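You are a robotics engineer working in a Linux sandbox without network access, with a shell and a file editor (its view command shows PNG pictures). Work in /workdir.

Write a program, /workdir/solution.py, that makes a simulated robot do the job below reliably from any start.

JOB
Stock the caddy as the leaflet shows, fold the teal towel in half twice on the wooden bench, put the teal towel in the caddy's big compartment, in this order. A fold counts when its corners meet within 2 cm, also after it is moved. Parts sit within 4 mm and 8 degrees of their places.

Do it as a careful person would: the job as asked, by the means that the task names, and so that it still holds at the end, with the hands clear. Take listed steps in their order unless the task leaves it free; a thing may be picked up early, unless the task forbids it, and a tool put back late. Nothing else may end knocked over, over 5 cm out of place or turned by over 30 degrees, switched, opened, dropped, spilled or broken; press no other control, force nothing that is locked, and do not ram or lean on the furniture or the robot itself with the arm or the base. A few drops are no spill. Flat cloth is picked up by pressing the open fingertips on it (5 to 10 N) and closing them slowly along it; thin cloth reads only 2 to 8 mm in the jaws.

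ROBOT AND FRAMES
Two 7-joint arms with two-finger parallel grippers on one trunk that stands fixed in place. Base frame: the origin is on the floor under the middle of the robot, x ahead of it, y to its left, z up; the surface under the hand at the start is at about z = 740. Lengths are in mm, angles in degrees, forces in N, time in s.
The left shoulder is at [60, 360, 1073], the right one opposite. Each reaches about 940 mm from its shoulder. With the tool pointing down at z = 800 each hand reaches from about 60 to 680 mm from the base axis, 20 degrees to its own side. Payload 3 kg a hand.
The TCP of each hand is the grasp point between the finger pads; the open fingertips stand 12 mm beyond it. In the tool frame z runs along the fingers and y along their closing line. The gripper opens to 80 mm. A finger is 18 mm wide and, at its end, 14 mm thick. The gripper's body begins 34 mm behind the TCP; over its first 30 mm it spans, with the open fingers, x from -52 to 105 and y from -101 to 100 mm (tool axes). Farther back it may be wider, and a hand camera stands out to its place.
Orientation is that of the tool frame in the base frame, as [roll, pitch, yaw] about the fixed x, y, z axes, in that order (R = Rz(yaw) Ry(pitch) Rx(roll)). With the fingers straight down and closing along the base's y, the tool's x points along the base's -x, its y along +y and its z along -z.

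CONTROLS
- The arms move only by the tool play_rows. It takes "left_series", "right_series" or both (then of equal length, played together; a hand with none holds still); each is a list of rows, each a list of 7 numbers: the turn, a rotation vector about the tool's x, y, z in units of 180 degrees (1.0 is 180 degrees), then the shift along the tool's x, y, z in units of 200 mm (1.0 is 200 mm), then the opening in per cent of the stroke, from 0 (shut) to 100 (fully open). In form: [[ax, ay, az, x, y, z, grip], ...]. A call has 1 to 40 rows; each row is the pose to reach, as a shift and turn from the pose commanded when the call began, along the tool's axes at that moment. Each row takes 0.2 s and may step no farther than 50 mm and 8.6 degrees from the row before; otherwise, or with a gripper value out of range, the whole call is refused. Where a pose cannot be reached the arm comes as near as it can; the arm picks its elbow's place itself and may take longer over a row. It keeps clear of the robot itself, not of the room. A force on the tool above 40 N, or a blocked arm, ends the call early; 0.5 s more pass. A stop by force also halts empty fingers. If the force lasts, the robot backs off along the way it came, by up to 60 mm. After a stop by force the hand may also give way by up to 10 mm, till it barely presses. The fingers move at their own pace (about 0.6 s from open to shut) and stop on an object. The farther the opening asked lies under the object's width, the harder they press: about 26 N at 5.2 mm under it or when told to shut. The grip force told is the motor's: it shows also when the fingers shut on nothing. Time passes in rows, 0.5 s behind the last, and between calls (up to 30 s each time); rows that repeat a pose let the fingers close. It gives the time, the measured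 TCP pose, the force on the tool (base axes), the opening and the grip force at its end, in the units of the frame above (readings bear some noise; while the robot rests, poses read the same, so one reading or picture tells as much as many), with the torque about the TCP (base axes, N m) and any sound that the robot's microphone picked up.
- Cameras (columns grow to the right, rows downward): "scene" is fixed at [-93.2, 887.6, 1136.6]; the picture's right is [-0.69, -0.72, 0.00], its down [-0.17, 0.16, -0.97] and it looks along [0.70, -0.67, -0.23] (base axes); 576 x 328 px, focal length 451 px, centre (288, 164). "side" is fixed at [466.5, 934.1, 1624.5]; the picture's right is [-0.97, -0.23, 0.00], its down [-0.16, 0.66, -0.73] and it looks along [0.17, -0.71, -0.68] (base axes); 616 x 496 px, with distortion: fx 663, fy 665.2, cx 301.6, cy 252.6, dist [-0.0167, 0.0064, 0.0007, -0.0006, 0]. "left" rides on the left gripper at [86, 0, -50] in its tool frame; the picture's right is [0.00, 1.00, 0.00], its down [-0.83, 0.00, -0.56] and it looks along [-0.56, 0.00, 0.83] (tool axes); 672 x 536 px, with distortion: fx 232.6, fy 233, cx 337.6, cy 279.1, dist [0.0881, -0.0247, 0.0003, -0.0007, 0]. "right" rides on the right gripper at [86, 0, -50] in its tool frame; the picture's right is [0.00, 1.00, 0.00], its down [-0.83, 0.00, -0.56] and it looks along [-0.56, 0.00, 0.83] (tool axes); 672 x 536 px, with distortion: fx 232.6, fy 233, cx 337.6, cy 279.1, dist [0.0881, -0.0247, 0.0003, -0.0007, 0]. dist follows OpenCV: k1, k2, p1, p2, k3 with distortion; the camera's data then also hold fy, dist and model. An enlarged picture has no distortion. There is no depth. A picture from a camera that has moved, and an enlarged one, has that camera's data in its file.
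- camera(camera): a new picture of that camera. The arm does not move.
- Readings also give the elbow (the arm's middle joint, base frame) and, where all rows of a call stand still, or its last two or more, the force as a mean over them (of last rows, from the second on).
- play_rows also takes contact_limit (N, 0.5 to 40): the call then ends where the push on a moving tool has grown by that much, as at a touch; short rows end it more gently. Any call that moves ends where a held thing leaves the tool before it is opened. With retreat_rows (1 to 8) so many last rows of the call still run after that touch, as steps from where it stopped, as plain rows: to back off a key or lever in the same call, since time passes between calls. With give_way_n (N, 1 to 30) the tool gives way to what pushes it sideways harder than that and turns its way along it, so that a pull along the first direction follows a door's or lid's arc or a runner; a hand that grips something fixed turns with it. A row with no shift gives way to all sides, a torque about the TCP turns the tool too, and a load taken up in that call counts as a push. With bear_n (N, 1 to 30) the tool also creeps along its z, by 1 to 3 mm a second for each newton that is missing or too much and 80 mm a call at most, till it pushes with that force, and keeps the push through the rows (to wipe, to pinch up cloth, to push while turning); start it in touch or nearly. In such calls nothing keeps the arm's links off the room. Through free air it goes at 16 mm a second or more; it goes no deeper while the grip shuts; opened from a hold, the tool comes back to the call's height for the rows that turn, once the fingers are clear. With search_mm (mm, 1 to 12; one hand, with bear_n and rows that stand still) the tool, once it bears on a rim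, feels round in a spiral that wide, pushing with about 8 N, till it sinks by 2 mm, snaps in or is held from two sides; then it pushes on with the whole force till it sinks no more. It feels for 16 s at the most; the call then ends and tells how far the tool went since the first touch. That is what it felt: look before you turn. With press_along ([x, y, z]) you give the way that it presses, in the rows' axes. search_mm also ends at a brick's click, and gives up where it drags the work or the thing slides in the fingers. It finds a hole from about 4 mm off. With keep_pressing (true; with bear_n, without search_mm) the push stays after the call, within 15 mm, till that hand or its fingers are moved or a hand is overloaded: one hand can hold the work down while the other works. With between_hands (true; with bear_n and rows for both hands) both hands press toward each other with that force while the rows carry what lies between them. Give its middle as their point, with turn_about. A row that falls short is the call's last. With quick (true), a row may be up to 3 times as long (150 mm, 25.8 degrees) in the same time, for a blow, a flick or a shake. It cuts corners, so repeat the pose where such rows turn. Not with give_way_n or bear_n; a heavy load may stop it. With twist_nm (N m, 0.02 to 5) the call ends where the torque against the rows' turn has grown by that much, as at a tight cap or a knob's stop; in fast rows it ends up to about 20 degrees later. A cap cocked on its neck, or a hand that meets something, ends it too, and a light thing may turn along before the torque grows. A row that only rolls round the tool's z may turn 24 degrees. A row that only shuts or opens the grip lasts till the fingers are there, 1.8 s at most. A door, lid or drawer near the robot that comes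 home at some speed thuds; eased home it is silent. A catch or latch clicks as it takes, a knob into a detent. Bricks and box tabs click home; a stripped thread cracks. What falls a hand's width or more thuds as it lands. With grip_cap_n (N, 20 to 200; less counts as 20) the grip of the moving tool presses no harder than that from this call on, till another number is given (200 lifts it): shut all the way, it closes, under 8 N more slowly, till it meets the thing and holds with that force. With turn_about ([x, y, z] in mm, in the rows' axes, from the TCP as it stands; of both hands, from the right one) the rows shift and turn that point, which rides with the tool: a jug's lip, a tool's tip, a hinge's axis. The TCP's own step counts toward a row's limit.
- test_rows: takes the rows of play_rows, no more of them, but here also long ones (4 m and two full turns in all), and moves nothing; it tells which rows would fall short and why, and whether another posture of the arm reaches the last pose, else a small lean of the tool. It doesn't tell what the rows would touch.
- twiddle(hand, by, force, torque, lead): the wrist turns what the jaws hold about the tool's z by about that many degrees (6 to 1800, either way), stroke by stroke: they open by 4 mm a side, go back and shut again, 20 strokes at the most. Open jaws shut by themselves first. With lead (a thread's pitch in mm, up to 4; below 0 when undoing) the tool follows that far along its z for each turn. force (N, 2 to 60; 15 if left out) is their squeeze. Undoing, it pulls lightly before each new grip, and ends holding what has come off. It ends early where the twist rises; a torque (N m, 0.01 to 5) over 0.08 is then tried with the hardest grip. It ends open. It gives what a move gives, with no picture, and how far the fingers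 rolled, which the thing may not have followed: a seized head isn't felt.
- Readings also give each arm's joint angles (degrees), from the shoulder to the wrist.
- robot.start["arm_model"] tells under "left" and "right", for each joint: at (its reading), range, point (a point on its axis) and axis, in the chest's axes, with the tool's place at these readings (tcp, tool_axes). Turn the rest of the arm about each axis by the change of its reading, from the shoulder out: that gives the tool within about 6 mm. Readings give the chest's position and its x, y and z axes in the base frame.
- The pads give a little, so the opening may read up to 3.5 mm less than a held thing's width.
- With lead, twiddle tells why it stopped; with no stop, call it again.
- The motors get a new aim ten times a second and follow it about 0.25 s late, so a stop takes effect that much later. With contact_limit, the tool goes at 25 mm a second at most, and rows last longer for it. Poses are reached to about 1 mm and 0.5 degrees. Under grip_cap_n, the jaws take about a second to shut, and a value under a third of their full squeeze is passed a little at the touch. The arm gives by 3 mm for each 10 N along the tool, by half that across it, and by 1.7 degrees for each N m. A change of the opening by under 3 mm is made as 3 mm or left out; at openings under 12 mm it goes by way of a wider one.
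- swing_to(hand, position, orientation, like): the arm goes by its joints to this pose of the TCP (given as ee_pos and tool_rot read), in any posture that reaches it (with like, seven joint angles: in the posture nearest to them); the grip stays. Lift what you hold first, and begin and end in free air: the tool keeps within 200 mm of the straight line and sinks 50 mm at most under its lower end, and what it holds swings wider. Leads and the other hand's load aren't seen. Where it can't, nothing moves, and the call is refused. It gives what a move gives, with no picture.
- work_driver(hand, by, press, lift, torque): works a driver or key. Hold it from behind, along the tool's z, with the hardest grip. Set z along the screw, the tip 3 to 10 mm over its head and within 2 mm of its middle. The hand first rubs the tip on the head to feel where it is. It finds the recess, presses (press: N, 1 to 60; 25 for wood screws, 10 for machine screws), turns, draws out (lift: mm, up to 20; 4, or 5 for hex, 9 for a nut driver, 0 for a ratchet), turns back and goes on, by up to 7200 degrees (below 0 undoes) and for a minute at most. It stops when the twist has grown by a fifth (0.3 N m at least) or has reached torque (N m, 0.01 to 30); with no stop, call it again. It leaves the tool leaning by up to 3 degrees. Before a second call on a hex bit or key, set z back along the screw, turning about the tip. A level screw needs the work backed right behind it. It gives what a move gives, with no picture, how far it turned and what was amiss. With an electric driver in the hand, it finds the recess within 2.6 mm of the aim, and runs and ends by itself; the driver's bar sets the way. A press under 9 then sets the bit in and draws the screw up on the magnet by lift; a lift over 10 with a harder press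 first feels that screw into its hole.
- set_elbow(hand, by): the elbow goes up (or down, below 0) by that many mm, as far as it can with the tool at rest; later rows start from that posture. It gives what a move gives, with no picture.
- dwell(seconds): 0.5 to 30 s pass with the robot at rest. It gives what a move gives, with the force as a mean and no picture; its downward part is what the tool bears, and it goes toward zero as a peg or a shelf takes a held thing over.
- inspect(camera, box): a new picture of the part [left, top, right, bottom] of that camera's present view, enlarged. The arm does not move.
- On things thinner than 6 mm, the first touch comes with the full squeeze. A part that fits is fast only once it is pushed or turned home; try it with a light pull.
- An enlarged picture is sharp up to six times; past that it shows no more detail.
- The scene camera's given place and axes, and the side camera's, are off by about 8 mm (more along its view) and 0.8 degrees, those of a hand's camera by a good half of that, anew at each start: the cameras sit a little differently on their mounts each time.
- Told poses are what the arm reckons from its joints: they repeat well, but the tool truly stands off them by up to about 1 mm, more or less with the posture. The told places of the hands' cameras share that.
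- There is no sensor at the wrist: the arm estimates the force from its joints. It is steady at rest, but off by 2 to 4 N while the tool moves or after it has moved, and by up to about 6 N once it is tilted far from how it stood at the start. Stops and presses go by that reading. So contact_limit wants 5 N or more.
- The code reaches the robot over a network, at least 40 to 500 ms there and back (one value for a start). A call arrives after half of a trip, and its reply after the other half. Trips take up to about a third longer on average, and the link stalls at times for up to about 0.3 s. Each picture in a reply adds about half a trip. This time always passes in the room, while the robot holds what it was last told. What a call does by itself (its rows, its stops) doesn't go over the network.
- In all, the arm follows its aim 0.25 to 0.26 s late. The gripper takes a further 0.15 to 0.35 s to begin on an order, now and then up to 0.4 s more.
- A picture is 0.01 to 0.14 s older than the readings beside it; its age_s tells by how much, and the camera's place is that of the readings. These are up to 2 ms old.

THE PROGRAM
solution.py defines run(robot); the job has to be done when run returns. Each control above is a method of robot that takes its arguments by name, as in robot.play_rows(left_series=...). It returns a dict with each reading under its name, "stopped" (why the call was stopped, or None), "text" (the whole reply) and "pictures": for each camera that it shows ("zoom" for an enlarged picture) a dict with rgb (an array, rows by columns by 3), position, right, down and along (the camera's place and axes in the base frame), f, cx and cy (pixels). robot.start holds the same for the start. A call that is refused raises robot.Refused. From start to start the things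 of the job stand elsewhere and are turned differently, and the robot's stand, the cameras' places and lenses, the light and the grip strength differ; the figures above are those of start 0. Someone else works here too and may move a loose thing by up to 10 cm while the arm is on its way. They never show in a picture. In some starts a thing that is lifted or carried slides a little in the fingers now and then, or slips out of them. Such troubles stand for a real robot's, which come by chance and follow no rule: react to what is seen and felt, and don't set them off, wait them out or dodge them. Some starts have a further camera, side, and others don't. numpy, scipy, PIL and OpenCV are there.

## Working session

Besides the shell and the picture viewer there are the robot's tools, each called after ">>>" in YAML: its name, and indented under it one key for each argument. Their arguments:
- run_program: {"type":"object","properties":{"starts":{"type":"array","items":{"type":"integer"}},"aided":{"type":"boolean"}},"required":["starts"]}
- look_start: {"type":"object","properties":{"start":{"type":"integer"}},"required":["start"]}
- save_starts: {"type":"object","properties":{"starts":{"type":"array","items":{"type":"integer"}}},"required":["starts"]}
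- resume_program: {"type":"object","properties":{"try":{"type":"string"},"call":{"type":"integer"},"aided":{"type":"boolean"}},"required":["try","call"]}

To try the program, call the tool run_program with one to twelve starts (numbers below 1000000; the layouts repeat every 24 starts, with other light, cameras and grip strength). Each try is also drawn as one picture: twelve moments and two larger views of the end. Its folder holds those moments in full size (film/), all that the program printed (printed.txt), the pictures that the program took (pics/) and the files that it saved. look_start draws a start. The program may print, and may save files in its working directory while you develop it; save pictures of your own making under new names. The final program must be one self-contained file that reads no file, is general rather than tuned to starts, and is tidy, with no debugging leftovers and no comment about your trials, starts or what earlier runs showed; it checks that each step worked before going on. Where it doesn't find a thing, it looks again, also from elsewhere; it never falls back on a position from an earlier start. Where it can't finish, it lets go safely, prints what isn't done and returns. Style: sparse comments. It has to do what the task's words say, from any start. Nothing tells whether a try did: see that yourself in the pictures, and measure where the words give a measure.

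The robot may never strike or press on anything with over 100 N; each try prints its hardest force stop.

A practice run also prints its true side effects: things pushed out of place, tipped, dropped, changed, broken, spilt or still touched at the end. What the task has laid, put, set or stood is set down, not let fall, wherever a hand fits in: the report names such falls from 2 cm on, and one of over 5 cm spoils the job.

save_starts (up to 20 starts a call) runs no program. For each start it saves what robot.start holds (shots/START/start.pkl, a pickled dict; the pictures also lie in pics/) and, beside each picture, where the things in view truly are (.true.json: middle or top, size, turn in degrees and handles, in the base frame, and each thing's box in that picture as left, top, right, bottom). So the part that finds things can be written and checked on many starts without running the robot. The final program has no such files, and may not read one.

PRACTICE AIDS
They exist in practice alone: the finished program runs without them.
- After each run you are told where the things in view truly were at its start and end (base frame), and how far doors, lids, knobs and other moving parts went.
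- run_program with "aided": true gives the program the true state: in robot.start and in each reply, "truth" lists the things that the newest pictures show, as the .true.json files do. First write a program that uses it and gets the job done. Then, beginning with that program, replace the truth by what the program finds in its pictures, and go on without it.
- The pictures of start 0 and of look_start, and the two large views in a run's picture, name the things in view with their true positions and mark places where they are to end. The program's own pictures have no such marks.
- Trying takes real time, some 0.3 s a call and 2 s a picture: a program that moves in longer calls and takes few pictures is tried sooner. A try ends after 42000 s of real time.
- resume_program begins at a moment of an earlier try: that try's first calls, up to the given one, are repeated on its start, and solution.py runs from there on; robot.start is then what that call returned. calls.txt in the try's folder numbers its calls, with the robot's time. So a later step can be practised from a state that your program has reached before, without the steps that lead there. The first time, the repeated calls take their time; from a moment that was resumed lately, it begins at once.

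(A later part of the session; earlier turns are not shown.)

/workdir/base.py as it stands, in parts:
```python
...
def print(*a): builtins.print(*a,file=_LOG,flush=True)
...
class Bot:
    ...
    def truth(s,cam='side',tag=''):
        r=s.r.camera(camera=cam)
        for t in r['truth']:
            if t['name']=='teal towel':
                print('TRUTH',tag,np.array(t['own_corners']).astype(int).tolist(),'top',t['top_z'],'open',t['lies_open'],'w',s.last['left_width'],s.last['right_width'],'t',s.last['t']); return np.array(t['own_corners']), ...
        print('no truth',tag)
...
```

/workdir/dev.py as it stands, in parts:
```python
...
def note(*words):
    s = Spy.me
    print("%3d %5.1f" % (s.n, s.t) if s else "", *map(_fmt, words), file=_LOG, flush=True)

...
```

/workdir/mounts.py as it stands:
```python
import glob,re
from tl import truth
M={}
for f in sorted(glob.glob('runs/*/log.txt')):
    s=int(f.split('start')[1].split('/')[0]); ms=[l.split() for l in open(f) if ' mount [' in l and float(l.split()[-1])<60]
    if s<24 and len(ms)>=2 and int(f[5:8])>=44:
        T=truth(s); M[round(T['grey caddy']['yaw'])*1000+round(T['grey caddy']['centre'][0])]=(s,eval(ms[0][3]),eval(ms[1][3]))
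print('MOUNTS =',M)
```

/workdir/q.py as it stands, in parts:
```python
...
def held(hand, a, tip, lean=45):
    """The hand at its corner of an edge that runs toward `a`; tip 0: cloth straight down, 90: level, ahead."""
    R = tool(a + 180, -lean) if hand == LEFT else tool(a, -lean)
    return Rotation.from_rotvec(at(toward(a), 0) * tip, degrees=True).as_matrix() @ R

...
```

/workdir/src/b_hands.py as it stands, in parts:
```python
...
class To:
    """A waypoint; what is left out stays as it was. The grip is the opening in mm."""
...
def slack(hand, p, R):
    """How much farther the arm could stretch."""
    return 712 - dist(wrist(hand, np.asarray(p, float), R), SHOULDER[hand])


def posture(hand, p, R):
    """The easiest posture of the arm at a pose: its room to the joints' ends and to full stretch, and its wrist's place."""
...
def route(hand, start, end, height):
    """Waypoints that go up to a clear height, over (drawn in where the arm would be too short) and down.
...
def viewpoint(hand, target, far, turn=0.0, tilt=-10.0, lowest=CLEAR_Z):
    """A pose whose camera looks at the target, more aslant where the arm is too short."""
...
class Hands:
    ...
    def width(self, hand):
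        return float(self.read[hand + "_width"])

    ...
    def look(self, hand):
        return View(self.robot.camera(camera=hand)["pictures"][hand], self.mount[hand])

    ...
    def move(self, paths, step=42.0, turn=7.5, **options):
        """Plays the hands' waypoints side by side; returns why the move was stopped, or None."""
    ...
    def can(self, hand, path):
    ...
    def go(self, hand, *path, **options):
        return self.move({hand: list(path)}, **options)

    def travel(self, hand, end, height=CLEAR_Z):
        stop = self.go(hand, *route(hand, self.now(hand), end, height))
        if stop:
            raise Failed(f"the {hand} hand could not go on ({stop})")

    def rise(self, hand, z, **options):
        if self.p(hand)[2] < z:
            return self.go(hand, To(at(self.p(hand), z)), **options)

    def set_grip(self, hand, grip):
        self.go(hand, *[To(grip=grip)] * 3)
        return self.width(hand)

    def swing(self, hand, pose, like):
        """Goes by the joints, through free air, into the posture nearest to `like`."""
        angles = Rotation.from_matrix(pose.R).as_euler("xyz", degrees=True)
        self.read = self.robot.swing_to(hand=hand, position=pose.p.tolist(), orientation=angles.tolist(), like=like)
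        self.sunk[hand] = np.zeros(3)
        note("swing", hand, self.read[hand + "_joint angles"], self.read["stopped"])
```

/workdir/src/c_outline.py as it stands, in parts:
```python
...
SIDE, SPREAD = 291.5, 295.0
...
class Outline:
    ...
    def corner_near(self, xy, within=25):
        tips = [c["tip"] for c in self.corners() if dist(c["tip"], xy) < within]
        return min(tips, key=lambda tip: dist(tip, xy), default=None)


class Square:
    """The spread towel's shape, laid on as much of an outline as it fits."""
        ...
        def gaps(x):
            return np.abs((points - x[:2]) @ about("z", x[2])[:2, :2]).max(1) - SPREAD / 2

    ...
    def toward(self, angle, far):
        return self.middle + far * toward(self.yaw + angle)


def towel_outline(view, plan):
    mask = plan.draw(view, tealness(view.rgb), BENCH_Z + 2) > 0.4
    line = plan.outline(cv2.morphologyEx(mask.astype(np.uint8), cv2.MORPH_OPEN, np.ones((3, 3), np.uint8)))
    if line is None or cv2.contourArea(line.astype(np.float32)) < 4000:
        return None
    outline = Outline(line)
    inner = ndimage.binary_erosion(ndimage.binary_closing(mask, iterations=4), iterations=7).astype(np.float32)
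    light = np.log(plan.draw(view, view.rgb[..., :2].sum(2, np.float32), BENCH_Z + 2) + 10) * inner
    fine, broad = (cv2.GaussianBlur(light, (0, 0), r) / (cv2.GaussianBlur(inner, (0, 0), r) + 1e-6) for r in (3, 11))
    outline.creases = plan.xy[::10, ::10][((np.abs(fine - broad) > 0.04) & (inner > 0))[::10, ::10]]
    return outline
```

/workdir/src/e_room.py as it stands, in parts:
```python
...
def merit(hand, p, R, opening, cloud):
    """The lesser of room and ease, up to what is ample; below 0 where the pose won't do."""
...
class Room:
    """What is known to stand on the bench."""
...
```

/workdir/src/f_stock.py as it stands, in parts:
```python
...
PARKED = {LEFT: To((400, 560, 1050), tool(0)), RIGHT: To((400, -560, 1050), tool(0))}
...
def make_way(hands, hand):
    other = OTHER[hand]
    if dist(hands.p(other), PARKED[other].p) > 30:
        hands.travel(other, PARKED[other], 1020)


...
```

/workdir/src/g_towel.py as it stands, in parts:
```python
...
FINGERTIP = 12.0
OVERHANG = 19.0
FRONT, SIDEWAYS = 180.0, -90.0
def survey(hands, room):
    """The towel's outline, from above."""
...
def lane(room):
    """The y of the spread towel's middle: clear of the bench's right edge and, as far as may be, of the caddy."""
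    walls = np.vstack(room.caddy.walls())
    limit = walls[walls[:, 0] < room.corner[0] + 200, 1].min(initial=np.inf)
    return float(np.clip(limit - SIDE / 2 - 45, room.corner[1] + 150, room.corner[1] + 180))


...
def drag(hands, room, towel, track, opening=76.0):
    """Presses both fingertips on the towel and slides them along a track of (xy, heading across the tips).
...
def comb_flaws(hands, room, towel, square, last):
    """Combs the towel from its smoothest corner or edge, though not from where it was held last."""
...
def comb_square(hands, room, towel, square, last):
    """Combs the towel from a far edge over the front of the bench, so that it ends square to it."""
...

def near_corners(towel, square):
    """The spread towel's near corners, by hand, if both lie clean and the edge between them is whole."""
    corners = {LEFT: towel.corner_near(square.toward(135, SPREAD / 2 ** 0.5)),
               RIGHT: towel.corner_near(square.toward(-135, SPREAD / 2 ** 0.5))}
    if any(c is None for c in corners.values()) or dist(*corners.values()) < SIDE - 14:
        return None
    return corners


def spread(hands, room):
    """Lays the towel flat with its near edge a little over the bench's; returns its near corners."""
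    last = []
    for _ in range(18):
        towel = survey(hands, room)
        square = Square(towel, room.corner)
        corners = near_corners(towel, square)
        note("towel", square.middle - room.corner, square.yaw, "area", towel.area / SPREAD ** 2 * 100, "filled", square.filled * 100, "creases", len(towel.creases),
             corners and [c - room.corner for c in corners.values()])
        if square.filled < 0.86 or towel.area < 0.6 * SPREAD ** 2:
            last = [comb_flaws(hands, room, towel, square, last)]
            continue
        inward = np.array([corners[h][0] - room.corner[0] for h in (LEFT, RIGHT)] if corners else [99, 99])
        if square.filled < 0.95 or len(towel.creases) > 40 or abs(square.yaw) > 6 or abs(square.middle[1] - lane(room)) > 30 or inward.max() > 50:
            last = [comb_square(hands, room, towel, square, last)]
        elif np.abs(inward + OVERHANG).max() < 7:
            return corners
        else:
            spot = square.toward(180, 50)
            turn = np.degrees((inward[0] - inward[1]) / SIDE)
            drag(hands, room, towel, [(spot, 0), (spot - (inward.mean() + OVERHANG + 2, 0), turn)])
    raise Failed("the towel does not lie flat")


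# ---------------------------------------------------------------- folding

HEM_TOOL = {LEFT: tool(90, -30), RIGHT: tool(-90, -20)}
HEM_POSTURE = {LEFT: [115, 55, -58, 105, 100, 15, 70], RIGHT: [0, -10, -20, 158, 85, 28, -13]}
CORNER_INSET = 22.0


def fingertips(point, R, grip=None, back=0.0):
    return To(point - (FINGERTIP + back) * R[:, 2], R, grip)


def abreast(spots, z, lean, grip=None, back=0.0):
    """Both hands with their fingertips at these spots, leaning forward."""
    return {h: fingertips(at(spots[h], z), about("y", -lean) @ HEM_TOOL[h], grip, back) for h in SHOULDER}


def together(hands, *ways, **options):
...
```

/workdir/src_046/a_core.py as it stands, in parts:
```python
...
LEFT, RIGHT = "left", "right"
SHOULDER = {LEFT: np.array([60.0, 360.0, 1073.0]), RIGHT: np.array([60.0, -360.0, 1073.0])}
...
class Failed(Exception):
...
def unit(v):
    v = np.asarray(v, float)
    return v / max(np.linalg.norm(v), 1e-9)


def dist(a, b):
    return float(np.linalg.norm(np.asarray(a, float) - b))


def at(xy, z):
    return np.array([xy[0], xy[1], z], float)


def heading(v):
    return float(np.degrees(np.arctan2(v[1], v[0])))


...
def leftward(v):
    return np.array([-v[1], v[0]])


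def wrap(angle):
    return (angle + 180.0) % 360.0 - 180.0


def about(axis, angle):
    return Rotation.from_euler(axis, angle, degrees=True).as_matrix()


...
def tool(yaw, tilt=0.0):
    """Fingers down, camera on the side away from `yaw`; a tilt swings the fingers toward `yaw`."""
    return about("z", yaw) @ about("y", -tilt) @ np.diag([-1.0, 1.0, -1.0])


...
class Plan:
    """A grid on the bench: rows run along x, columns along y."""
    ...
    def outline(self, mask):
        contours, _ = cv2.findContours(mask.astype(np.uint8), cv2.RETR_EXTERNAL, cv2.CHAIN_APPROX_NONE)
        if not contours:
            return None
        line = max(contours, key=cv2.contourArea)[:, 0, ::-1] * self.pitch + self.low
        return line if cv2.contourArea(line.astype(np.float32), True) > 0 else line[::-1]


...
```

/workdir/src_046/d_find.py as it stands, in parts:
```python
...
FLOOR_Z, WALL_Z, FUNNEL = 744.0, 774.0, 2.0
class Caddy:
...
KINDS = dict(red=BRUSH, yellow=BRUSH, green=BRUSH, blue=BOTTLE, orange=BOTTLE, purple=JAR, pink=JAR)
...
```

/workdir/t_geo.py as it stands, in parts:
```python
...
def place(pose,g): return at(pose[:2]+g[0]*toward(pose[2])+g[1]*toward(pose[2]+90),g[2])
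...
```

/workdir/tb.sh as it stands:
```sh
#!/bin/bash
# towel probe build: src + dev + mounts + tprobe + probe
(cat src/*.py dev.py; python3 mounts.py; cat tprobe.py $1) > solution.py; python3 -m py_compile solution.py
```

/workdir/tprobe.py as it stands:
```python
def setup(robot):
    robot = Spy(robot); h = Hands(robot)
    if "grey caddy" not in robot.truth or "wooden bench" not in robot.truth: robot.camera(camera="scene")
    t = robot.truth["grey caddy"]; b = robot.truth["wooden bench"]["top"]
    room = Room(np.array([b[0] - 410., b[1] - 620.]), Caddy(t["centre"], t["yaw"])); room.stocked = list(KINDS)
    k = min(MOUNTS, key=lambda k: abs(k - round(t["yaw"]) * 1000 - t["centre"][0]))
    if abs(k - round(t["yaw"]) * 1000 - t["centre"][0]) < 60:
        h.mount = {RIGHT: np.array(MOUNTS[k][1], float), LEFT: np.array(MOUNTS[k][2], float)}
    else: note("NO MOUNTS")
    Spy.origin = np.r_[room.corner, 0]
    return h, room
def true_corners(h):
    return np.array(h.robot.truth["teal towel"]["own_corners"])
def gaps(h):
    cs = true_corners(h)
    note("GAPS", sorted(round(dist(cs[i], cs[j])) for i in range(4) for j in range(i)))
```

```bash
cd /workdir; python3 - <<'E'
p='src/c_outline.py'; s=open(p).read()
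s=s.replace('''def towel_outline(view''','''class Box:
    """The rectangle round a folded towel; its size counts along the axes nearest to x and y."""

    def __init__(self, outline):
        self.yaw = wrap(4 * cv2.minAreaRect(outline.points.astype(np.float32))[2]) / 4
        axes = about("z", self.yaw)[:2, :2]
        low, high = np.percentile(outline.points @ axes, (3, 97), axis=0)
        self.middle, self.size = axes @ (low + high) / 2, high - low
        self.filled = outline.area / self.size.prod()

    def point(self, ahead, left):
        return self.middle + about("z", self.yaw)[:2, :2] @ (self.size * (ahead, left) / 2)


def towel_outline(view''')
open(p,'w').write(s)
p='src/g_towel.py'; s=open(p).read()
s=s.replace("OVERHANG = 19.0","OVERHANG = 20.0")
s=s.replace("room.corner[1] + 150, room.corner[1] + 180))","room.corner[1] + 150, max(room.corner[1] + 180, -410)))")
s=s.replace("limit - SIDE / 2 - 45","limit - SIDE / 2 - 38")
a=s.index('def near_corners')
s=s[:a]+'''def spread(hands, room):
    """Lays the towel flat with its near hem a little over the bench's edge; returns that hem's corners, by hand."""
    last, clean = [], False
    for _ in range(18):
        towel = survey(hands, room)
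        square = Square(towel, room.corner)
        corners = {hand: square.toward(angle, SPREAD / 2 ** 0.5) for hand, angle in ((LEFT, 135), (RIGHT, -135))}
        over = room.corner[0] - np.array([corners[LEFT][0], corners[RIGHT][0]])
        clean = clean or all(towel.depth(c + 16 * unit(square.middle - c)) > 0 for c in corners.values()) and over.max() < 15
        note("towel", square.middle - room.corner, square.yaw, "area", towel.area / SPREAD ** 2 * 100, "filled", square.filled * 100, "creases", len(towel.creases), over, clean)
        if square.filled < 0.86 or towel.area < 0.6 * SPREAD ** 2:
            last, clean = [comb_flaws(hands, room, towel, square, last)], False
        elif (not clean or square.filled < 0.95 or len(towel.creases) > 40 or abs(square.yaw) > 6
              or abs(square.middle[1] - lane(room)) > 30 or over.min() < -60):
            last, clean = [comb_square(hands, room, towel, square, last)], False
        elif np.abs(over - OVERHANG).max() > 6:
            spot, way = square.toward(180, 50), over.mean() - OVERHANG
            drag(hands, room, towel, [(spot, 0), (spot + (way + 2 * np.sign(way), 0), -square.yaw)])
        else:
            return corners
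    raise Failed("the towel does not lie flat")


# ---------------------------------------------------------------- folding

HEM_HOLD = {LEFT: tool(90, -30), RIGHT: tool(-90, -20)}
HEM_POSTURE = {LEFT: [110, 57, -58, 105, 100, 20, 70], RIGHT: [-8, -6, -15, 152, 76, 30, -6]}
PARKED_POSTURE = {LEFT: [30, -5, 0, 130, 0, 50, 30], RIGHT: [-30, -5, 0, 130, 0, 50, -30]}
CORNER_INSET, SCOOP, SCOOP_Z = 22.0, 42.0, 744.0


def holding_hem(hold, xy, z, lean, way=0.0, grip=None, back=0.0):
    """The pose with the fingertips at a point, closing across a hem and leaning toward the cloth, which lies toward `way`."""
    R = about("z", way) @ about("y", -lean) @ hold
    return To(at(xy, z) - (FINGERTIP + 9 * abs(hold[2, 0]) + back) * R[:, 2], R, grip)


def scoop(hands, holds, spots, way):
    """Closes the fingers on both faces of a hem that stands over the bench's edge; returns the widths held."""
    def poses(grip, back, up=0):
        return {h: [holding_hem(holds[h], spots[h], SCOOP_Z + up, SCOOP, way, grip, back)] for h in spots}

    hands.move(poses(70, 40, 15))
    hands.move(poses(70, 0), step=12)
    hands.move({h: path * 3 for h, path in poses(0, 0).items()})
    note("held", [hands.width(h) for h in spots], *[hands.read[h + "_ft_force"] for h in spots])
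    return [hands.width(h) for h in spots]


def abreast(spots, z, lean, grip=None, back=0.0):
    return {h: holding_hem(HEM_HOLD[h], spots[h], z, lean, 0, grip, back) for h in SHOULDER}


def together(hands, *ways, **options):
    return hands.move({h: [way[h] for way in ways] for h in SHOULDER}, **options)


def lower_hem(hands, room, middle):
    """Where the corners of the trailing hem lie on the bench, by hand; None if they are not seen."""
    plan = Plan((room.corner[0] - 50, middle - 220), (room.corner[0] + 125, middle + 220))
    corners = {}
    for hand, side in ((LEFT, 1), (RIGHT, -1)):
        part = towel_outline(hands.look(hand), plan)
        if part is None:
            return None
        guess = part.points[(part.points @ (-1, side)).argmax()]
        corner = part.corner_near(guess, 15)
        corners[hand] = guess if corner is None else corner
    note("hem", [c - room.corner for c in corners.values()])
    return corners if abs(dist(*corners.values()) - SIDE) < 16 else None


def fold_once(hands, room, corners):
    """Takes the near hem by both corners, trails the towel onto the bench and lays the hem back on the other."""
    edge = room.corner[0]
    spots = {h: np.array([edge + 1, corners[h][1] - side * (CORNER_INSET + 1.5)]) for h, side in ((LEFT, 1), (RIGHT, -1))}
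    depth = {h: spots[h][0] - corners[h][0] for h in SHOULDER}
    middle, half = (spots[LEFT][1] + spots[RIGHT][1]) / 2, SIDE / 2 - CORNER_INSET

    def both(x, z, lean):
        way = abreast({LEFT: (edge + x, middle + half), RIGHT: (edge + x, middle - half)}, z, lean)
        return way if slack(LEFT, way[LEFT].p, way[LEFT].R) > 5 else both(x - 3, z, lean)

    ready = abreast(spots, 880, 35, 70, 60)
    for hand in (RIGHT, LEFT):
        hands.swing(hand, ready[hand], HEM_POSTURE[hand])
    scoop(hands, HEM_HOLD, spots, 0)
    together(hands, both(0, 790, 36), both(0, 900, 28), both(0, 1025, 22), both(-35, 1025, 22), both(-35, 1002, 22), step=30)
    hands.look(RIGHT)
    together(hands, both(50, 1000, 28), step=20)
    hands.look(RIGHT)
    together(hands, both(168, 880, 42), step=20)
    hands.look(RIGHT)
    together(hands, both(145, 850, 30), step=20)
    note(hands.read["left_joint angles"], hands.read["right_joint angles"])
    hem = lower_hem(hands, room, middle)
    if hem is None:
        hem = {LEFT: np.array([edge + 15, middle + SIDE / 2]), RIGHT: np.array([edge + 15, middle - SIDE / 2])}
    along = unit(hem[LEFT] - hem[RIGHT])
    inward = -leftward(along)
    ends = {h: (hem[LEFT] + hem[RIGHT]) / 2 + side * half * along + (depth[h] + 3) * inward for h, side in ((LEFT, 1), (RIGHT, -1))}

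    def short_of(far, z, lean, grip=None):
        return abreast({h: ends[h] + far * inward for h in ends}, z, lean, grip)

    together(hands, short_of(55, 815, 24), short_of(16, 780, 20), short_of(0, 756, 20), step=15)
    hands.look(LEFT)
    together(hands, *[short_of(0, 756, 20, 50)] * 3)
    together(hands, short_of(-6, 790, 20), short_of(-30, 900, 25), step=20)
    hands.go(LEFT, To(hands.p(LEFT) + (-70, 60, 110)))
    hands.swing(LEFT, PARKED[LEFT], PARKED_POSTURE[LEFT])


def line_up(hands, room, anchor, place):
    """Slides the folded towel square to the bench, with a point of its box at a place; returns the box."""
    size = None
    for _ in range(4):
        towel = survey(hands, room)
        box = Box(towel)
        size = box.size if size is None else size
        way = place(size) - box.point(*anchor)
        note("box", box.middle - room.corner, box.yaw, box.size, box.filled * 100, "way", way)
        if abs(box.yaw) < 2.5 and abs(way @ anchor) < 4 and dist(way, 0) < 15:
            return box, size
        spot = box.point(*anchor) - about("z", box.yaw)[:2, :2] @ (size * anchor / 2)
        angle = box.yaw + 90 * (size[0] > size[1] + 50)
        drag(hands, room, towel, [(spot, angle), (place(size) - size * anchor / 2 + unit(way), angle - box.yaw)])
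    raise Failed("the folded towel does not slide into place")


def fold_again(hands, room):
    """Lets the strip's right end stand over the bench's edge and carries it over to the left end."""
    hold, over = tool(-90), OVERHANG + 4
    box, size = line_up(hands, room, (0, 1), lambda size: room.corner + (115, size[1] - over))
    left_end = box.point(-0.12, 1)
    start = np.array([box.point(-0.12, -1)[0], room.corner[1] + 2])
    depth = start[1] - (left_end[1] - size[1])
    end = left_end - (depth + 7) * toward(box.yaw + 90)
    hands.go(RIGHT, holding_hem(hold, start, 840, 35, 90, 70, 60))
    scoop(hands, {RIGHT: hold}, {RIGHT: start}, 90)

    def arc_at(share, z, lean):
        return holding_hem(hold, start + (end - start) * share, z, lean, 90)

    hands.go(RIGHT, arc_at(0.03, 775, 38), arc_at(0.2, 830, 25), arc_at(0.5, 855, 0), arc_at(0.72, 835, -15), step=20)
    hands.go(RIGHT, arc_at(0.92, 790, -18), arc_at(1, 757, -18), step=15)
    hands.look(RIGHT)
    hands.set_grip(RIGHT, 56)
    hands.go(RIGHT, To(hands.p(RIGHT) + (0, 10, 50)), step=15)
    hands.rise(RIGHT, 950)


# ---------------------------------------------------------------- putting the towel away

PACKET_HOLDS = [(LEFT, tool(-90, tilt), [75, 40, -17, 100, -45, 18, 10]) for tilt in (0, 20, 35)]
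PACKET_HOLDS += [(RIGHT, tool(-90, tilt), HEM_POSTURE[RIGHT]) for tilt in (0, -20, -35)]
PACKET_OPENING = 36.0


def stowings(hand, hold, room):
    """Ways to lay the hanging towel into the big compartment, with their merits, the best first."""
    middle, cloud, found = room.caddy.point(-35, -28, FLOOR_Z), room.cloud(), []
    for way in room.caddy.yaw + np.add.outer((0, 90, 180, 270), (0, 12, -12)).ravel():
        for lean in (8, 20, 32):
            for z in (768, 783, 798, 813):
                path = [holding_hem(hold, middle[:2] + far * toward(way), height, tilt, way)
                        for far, height, tilt in ((35, 895, lean + 8), (5, (860 + z) / 2, lean + 4), (-55 + (z - 768) / 3, z, lean))]
                score = min(10, *[merit(hand, w.p, w.R, PACKET_OPENING, cloud) for w in path])
                found += [(score - (z - 768) / 8 - abs(lean - 20) / 12 - abs(wrap(4 * (way - room.caddy.yaw))) / 32, path)] * int(score > 1)
                if score > 8 or score < -50:
                    break
    return sorted(found, key=lambda f: -f[0])


def put_away(hands, room):
    """Takes the folded towel by its open near edge and lays it into the big compartment."""
    over = OVERHANG + 4
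    box, size = line_up(hands, room, (1, 0), lambda size: np.array([room.corner[0] + size[0] - over, lane(room) + 45]))
    spot = np.array([room.corner[0] + 1, box.point(-1, 0.1)[1]])
    options = []
    for hand, hold, like in PACKET_HOLDS:
        taking = holding_hem(hold, spot, SCOOP_Z, SCOOP)
        ease, ways = posture(hand, taking.p, taking.R)[0], stowings(hand, hold, room)
        note("option", hand, hold[2, 0], ease, [w[0] for w in ways[:4]])
        if ease > 1 and ways:
            options.append((ways[0][0] + min(ease, 8) / 4 - 2 * abs(hold[2, 0]), hand, hold, like, ways))
    for _, hand, hold, like, ways in sorted(options, key=lambda o: -o[0]):
        make_way(hands, hand)
        hands.swing(hand, holding_hem(hold, spot, 880, 35, 0, 70, 60), like)
        taking, lifted = holding_hem(hold, spot, SCOOP_Z, SCOOP), holding_hem(hold, spot + (25, 0), 900, 15)
        for score, path in ways[:8]:
            carrying = route(hand, lifted, path[0], 1055)
            if hands.can(hand, [taking, lifted] + carrying + path):
                break
        else:
            hands.swing(hand, PARKED[hand], PARKED_POSTURE[hand])
            continue
        note("stow", hand, hold[2, 0], score, path[-1].p, heading(path[0].p - path[-1].p))
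        scoop(hands, {hand: hold}, {hand: spot}, 0)
        hands.go(hand, holding_hem(hold, spot + (5, 0), 800, 32), lifted, step=25)
        hands.look(hand)
        hands.go(hand, *carrying, step=25, turn=5)
        hands.look(hand)
        hands.go(hand, *path[1:], step=12)
        hands.look(hand)
        hands.set_grip(hand, PACKET_OPENING)
        hands.go(hand, To(hands.p(hand) - 30 * hands.R(hand)[:, 2]), step=10)
        hands.rise(hand, 980)
        return hand
    raise Failed("no way to lay the towel into the caddy")
'''
open(p,'w').write(s)
E
cat > q18.py <<'E'
def run(robot):
    h, room = setup(robot)
    try:
        make_way(h, RIGHT)
        corners = spread(h, room); note("SPREAD")
        fold_once(h, room, corners); note("FOLD1")
        fold_again(h, room); note("FOLD2")
        hand = put_away(h, room); note("AWAY")
        h.travel(hand, viewpoint(hand, room.caddy.point(-35, -28, 750), 280, 0, -20)); h.look(hand); gaps(h)
    except (Failed, robot.Refused) as e:
        note("FAILED", e); print("FAILED", e)
E
./tb.sh q18.py; cat > t_st.py <<'E'
exec(open('/workdir/off.py').read())
import time
for s in range(24):
    T=truth(s); b=T['wooden bench']['top']; c0=np.array([b[0]-410,b[1]-620]); room=Room(c0,Caddy(T['grey caddy']['centre'],T['grey caddy']['yaw'])); room.stocked=list(KINDS)
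    spot=np.array([c0[0]+1,lane(room)+50]); o=''; t=time.time()
    for hand,hold,like in PACKET_HOLDS:
        tk=holding_hem(hold,spot,SCOOP_Z,SCOOP); w=stowings(hand,hold,room)
        o+=' %s%2d:%s'%(hand[0],posture(hand,tk.p,tk.R)[0],'%.0f@%d'%(w[0][0],w[0][1][-1].p[2]) if w else '-')
    print(s,'lane %d'%(lane(room)-c0[1]),o,'%.0fs'%(time.time()-t))
E
python3 t_st.py
```

```text
0 lane 180  l13:10@779 l13:9@782 l 4:7@796 r 2:8@779 r 0:9@781 r12:9@781 2s
1 lane 180  l12:10@779 l12:9@782 l12:7@796 r 1:5@794 r 7:9@781 r12:9@781 1s
2 lane 180  l13:10@779 l13:9@782 l 6:7@796 r 4:- r 3:1@795 r12:6@794 1s
3 lane 180  l13:9@779 l12:2@825 l11:- r 0:2@809 r 4:7@797 r12:4@826 2s
4 lane 180  l13:9@779 l12:- l11:- r 0:10@779 r 4:7@782 r12:5@796 2s
5 lane 210  l-99:10@779 l12:8@782 l 9:7@796 r-4:9@779 r11:9@782 r13:9@781 1s
6 lane 180  l13:10@779 l13:9@782 l 4:7@796 r 2:7@793 r 0:8@781 r12:9@781 2s
7 lane 180  l13:10@779 l12:8@782 l11:7@796 r 0:10@779 r 4:10@781 r12:9@781 2s
8 lane 180  l13:10@779 l12:9@782 l11:7@796 r 0:10@779 r 4:10@781 r12:9@781 2s
9 lane 180  l13:10@779 l13:9@782 l 6:7@796 r 4:- r 3:7@795 r12:7@796 1s
10 lane 180  l 3:10@779 l13:9@782 l12:7@796 r-3:10@779 r 9:10@781 r12:9@781 2s
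11 lane 180  l 3:2@823 l13:- l12:- r-3:10@779 r 9:10@781 r12:6@796 2s
12 lane 180  l13:10@779 l13:8@782 l 4:7@796 r 2:-3@823 r 0:6@811 r12:5@796 2s
13 lane 180  l13:10@779 l13:9@782 l 4:7@796 r 2:9@779 r 0:9@782 r12:9@781 2s
14 lane 180  l 3:10@779 l13:9@782 l12:7@796 r-3:10@779 r 9:10@781 r12:9@781 2s
15 lane 210  l-99:6@809 l12:6@796 l 9:-1@811 r-4:8@779 r11:6@811 r13:8@781 2s
16 lane 180  l 3:10@779 l13:9@782 l12:7@796 r-3:10@779 r 9:10@781 r12:9@781 2s
17 lane 210  l-99:10@779 l12:9@782 l 9:7@796 r-4:10@779 r11:9@782 r13:9@781 2s
18 lane 185  l-99:6@809 l 4:2@825 l 7:- r-3:9@779 r12:6@811 r12:4@826 2s
19 lane 180  l13:10@779 l12:8@781 l11:7@796 r 0:5@809 r 4:6@811 r12:9@781 2s
20 lane 180  l13:10@779 l12:9@782 l 0:7@796 r 7:-7@823 r-2:3@795 r 9:9@781 2s
21 lane 180  l 3:10@779 l13:8@782 l12:7@796 r-3:9@779 r 9:9@782 r12:9@781 2s
22 lane 180  l13:10@779 l12:9@782 l 0:7@796 r 7:8@779 r-2:9@782 r 9:9@781 2s
23 lane 180  l 3:2@823 l13:- l12:- r-3:10@779 r 9:7@797 r12:4@796 2s
```

```bash
cd /workdir && wc -l src/*.py && cat tb.sh && cat q18.py
```

```text
  164 src/a_core.py
  198 src/b_hands.py
  133 src/c_outline.py
  380 src/d_find.py
   69 src/e_room.py
  376 src/f_stock.py
  360 src/g_towel.py
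 1680 total
#!/bin/bash
# towel probe build: src + dev + mounts + tprobe + probe
(cat src/*.py dev.py; python3 mounts.py; cat tprobe.py $1) > solution.py; python3 -m py_compile solution.py
def run(robot):
    h, room = setup(robot)
    try:
        make_way(h, RIGHT)
        corners = spread(h, room); note("SPREAD")
        fold_once(h, room, corners); note("FOLD1")
        fold_again(h, room); note("FOLD2")
        hand = put_away(h, room); note("AWAY")
        h.travel(hand, viewpoint(hand, room.caddy.point(-35, -28, 750), 280, 0, -20)); h.look(hand); gaps(h)
    except (Failed, robot.Refused) as e:
        note("FAILED", e); print("FAILED", e)
```

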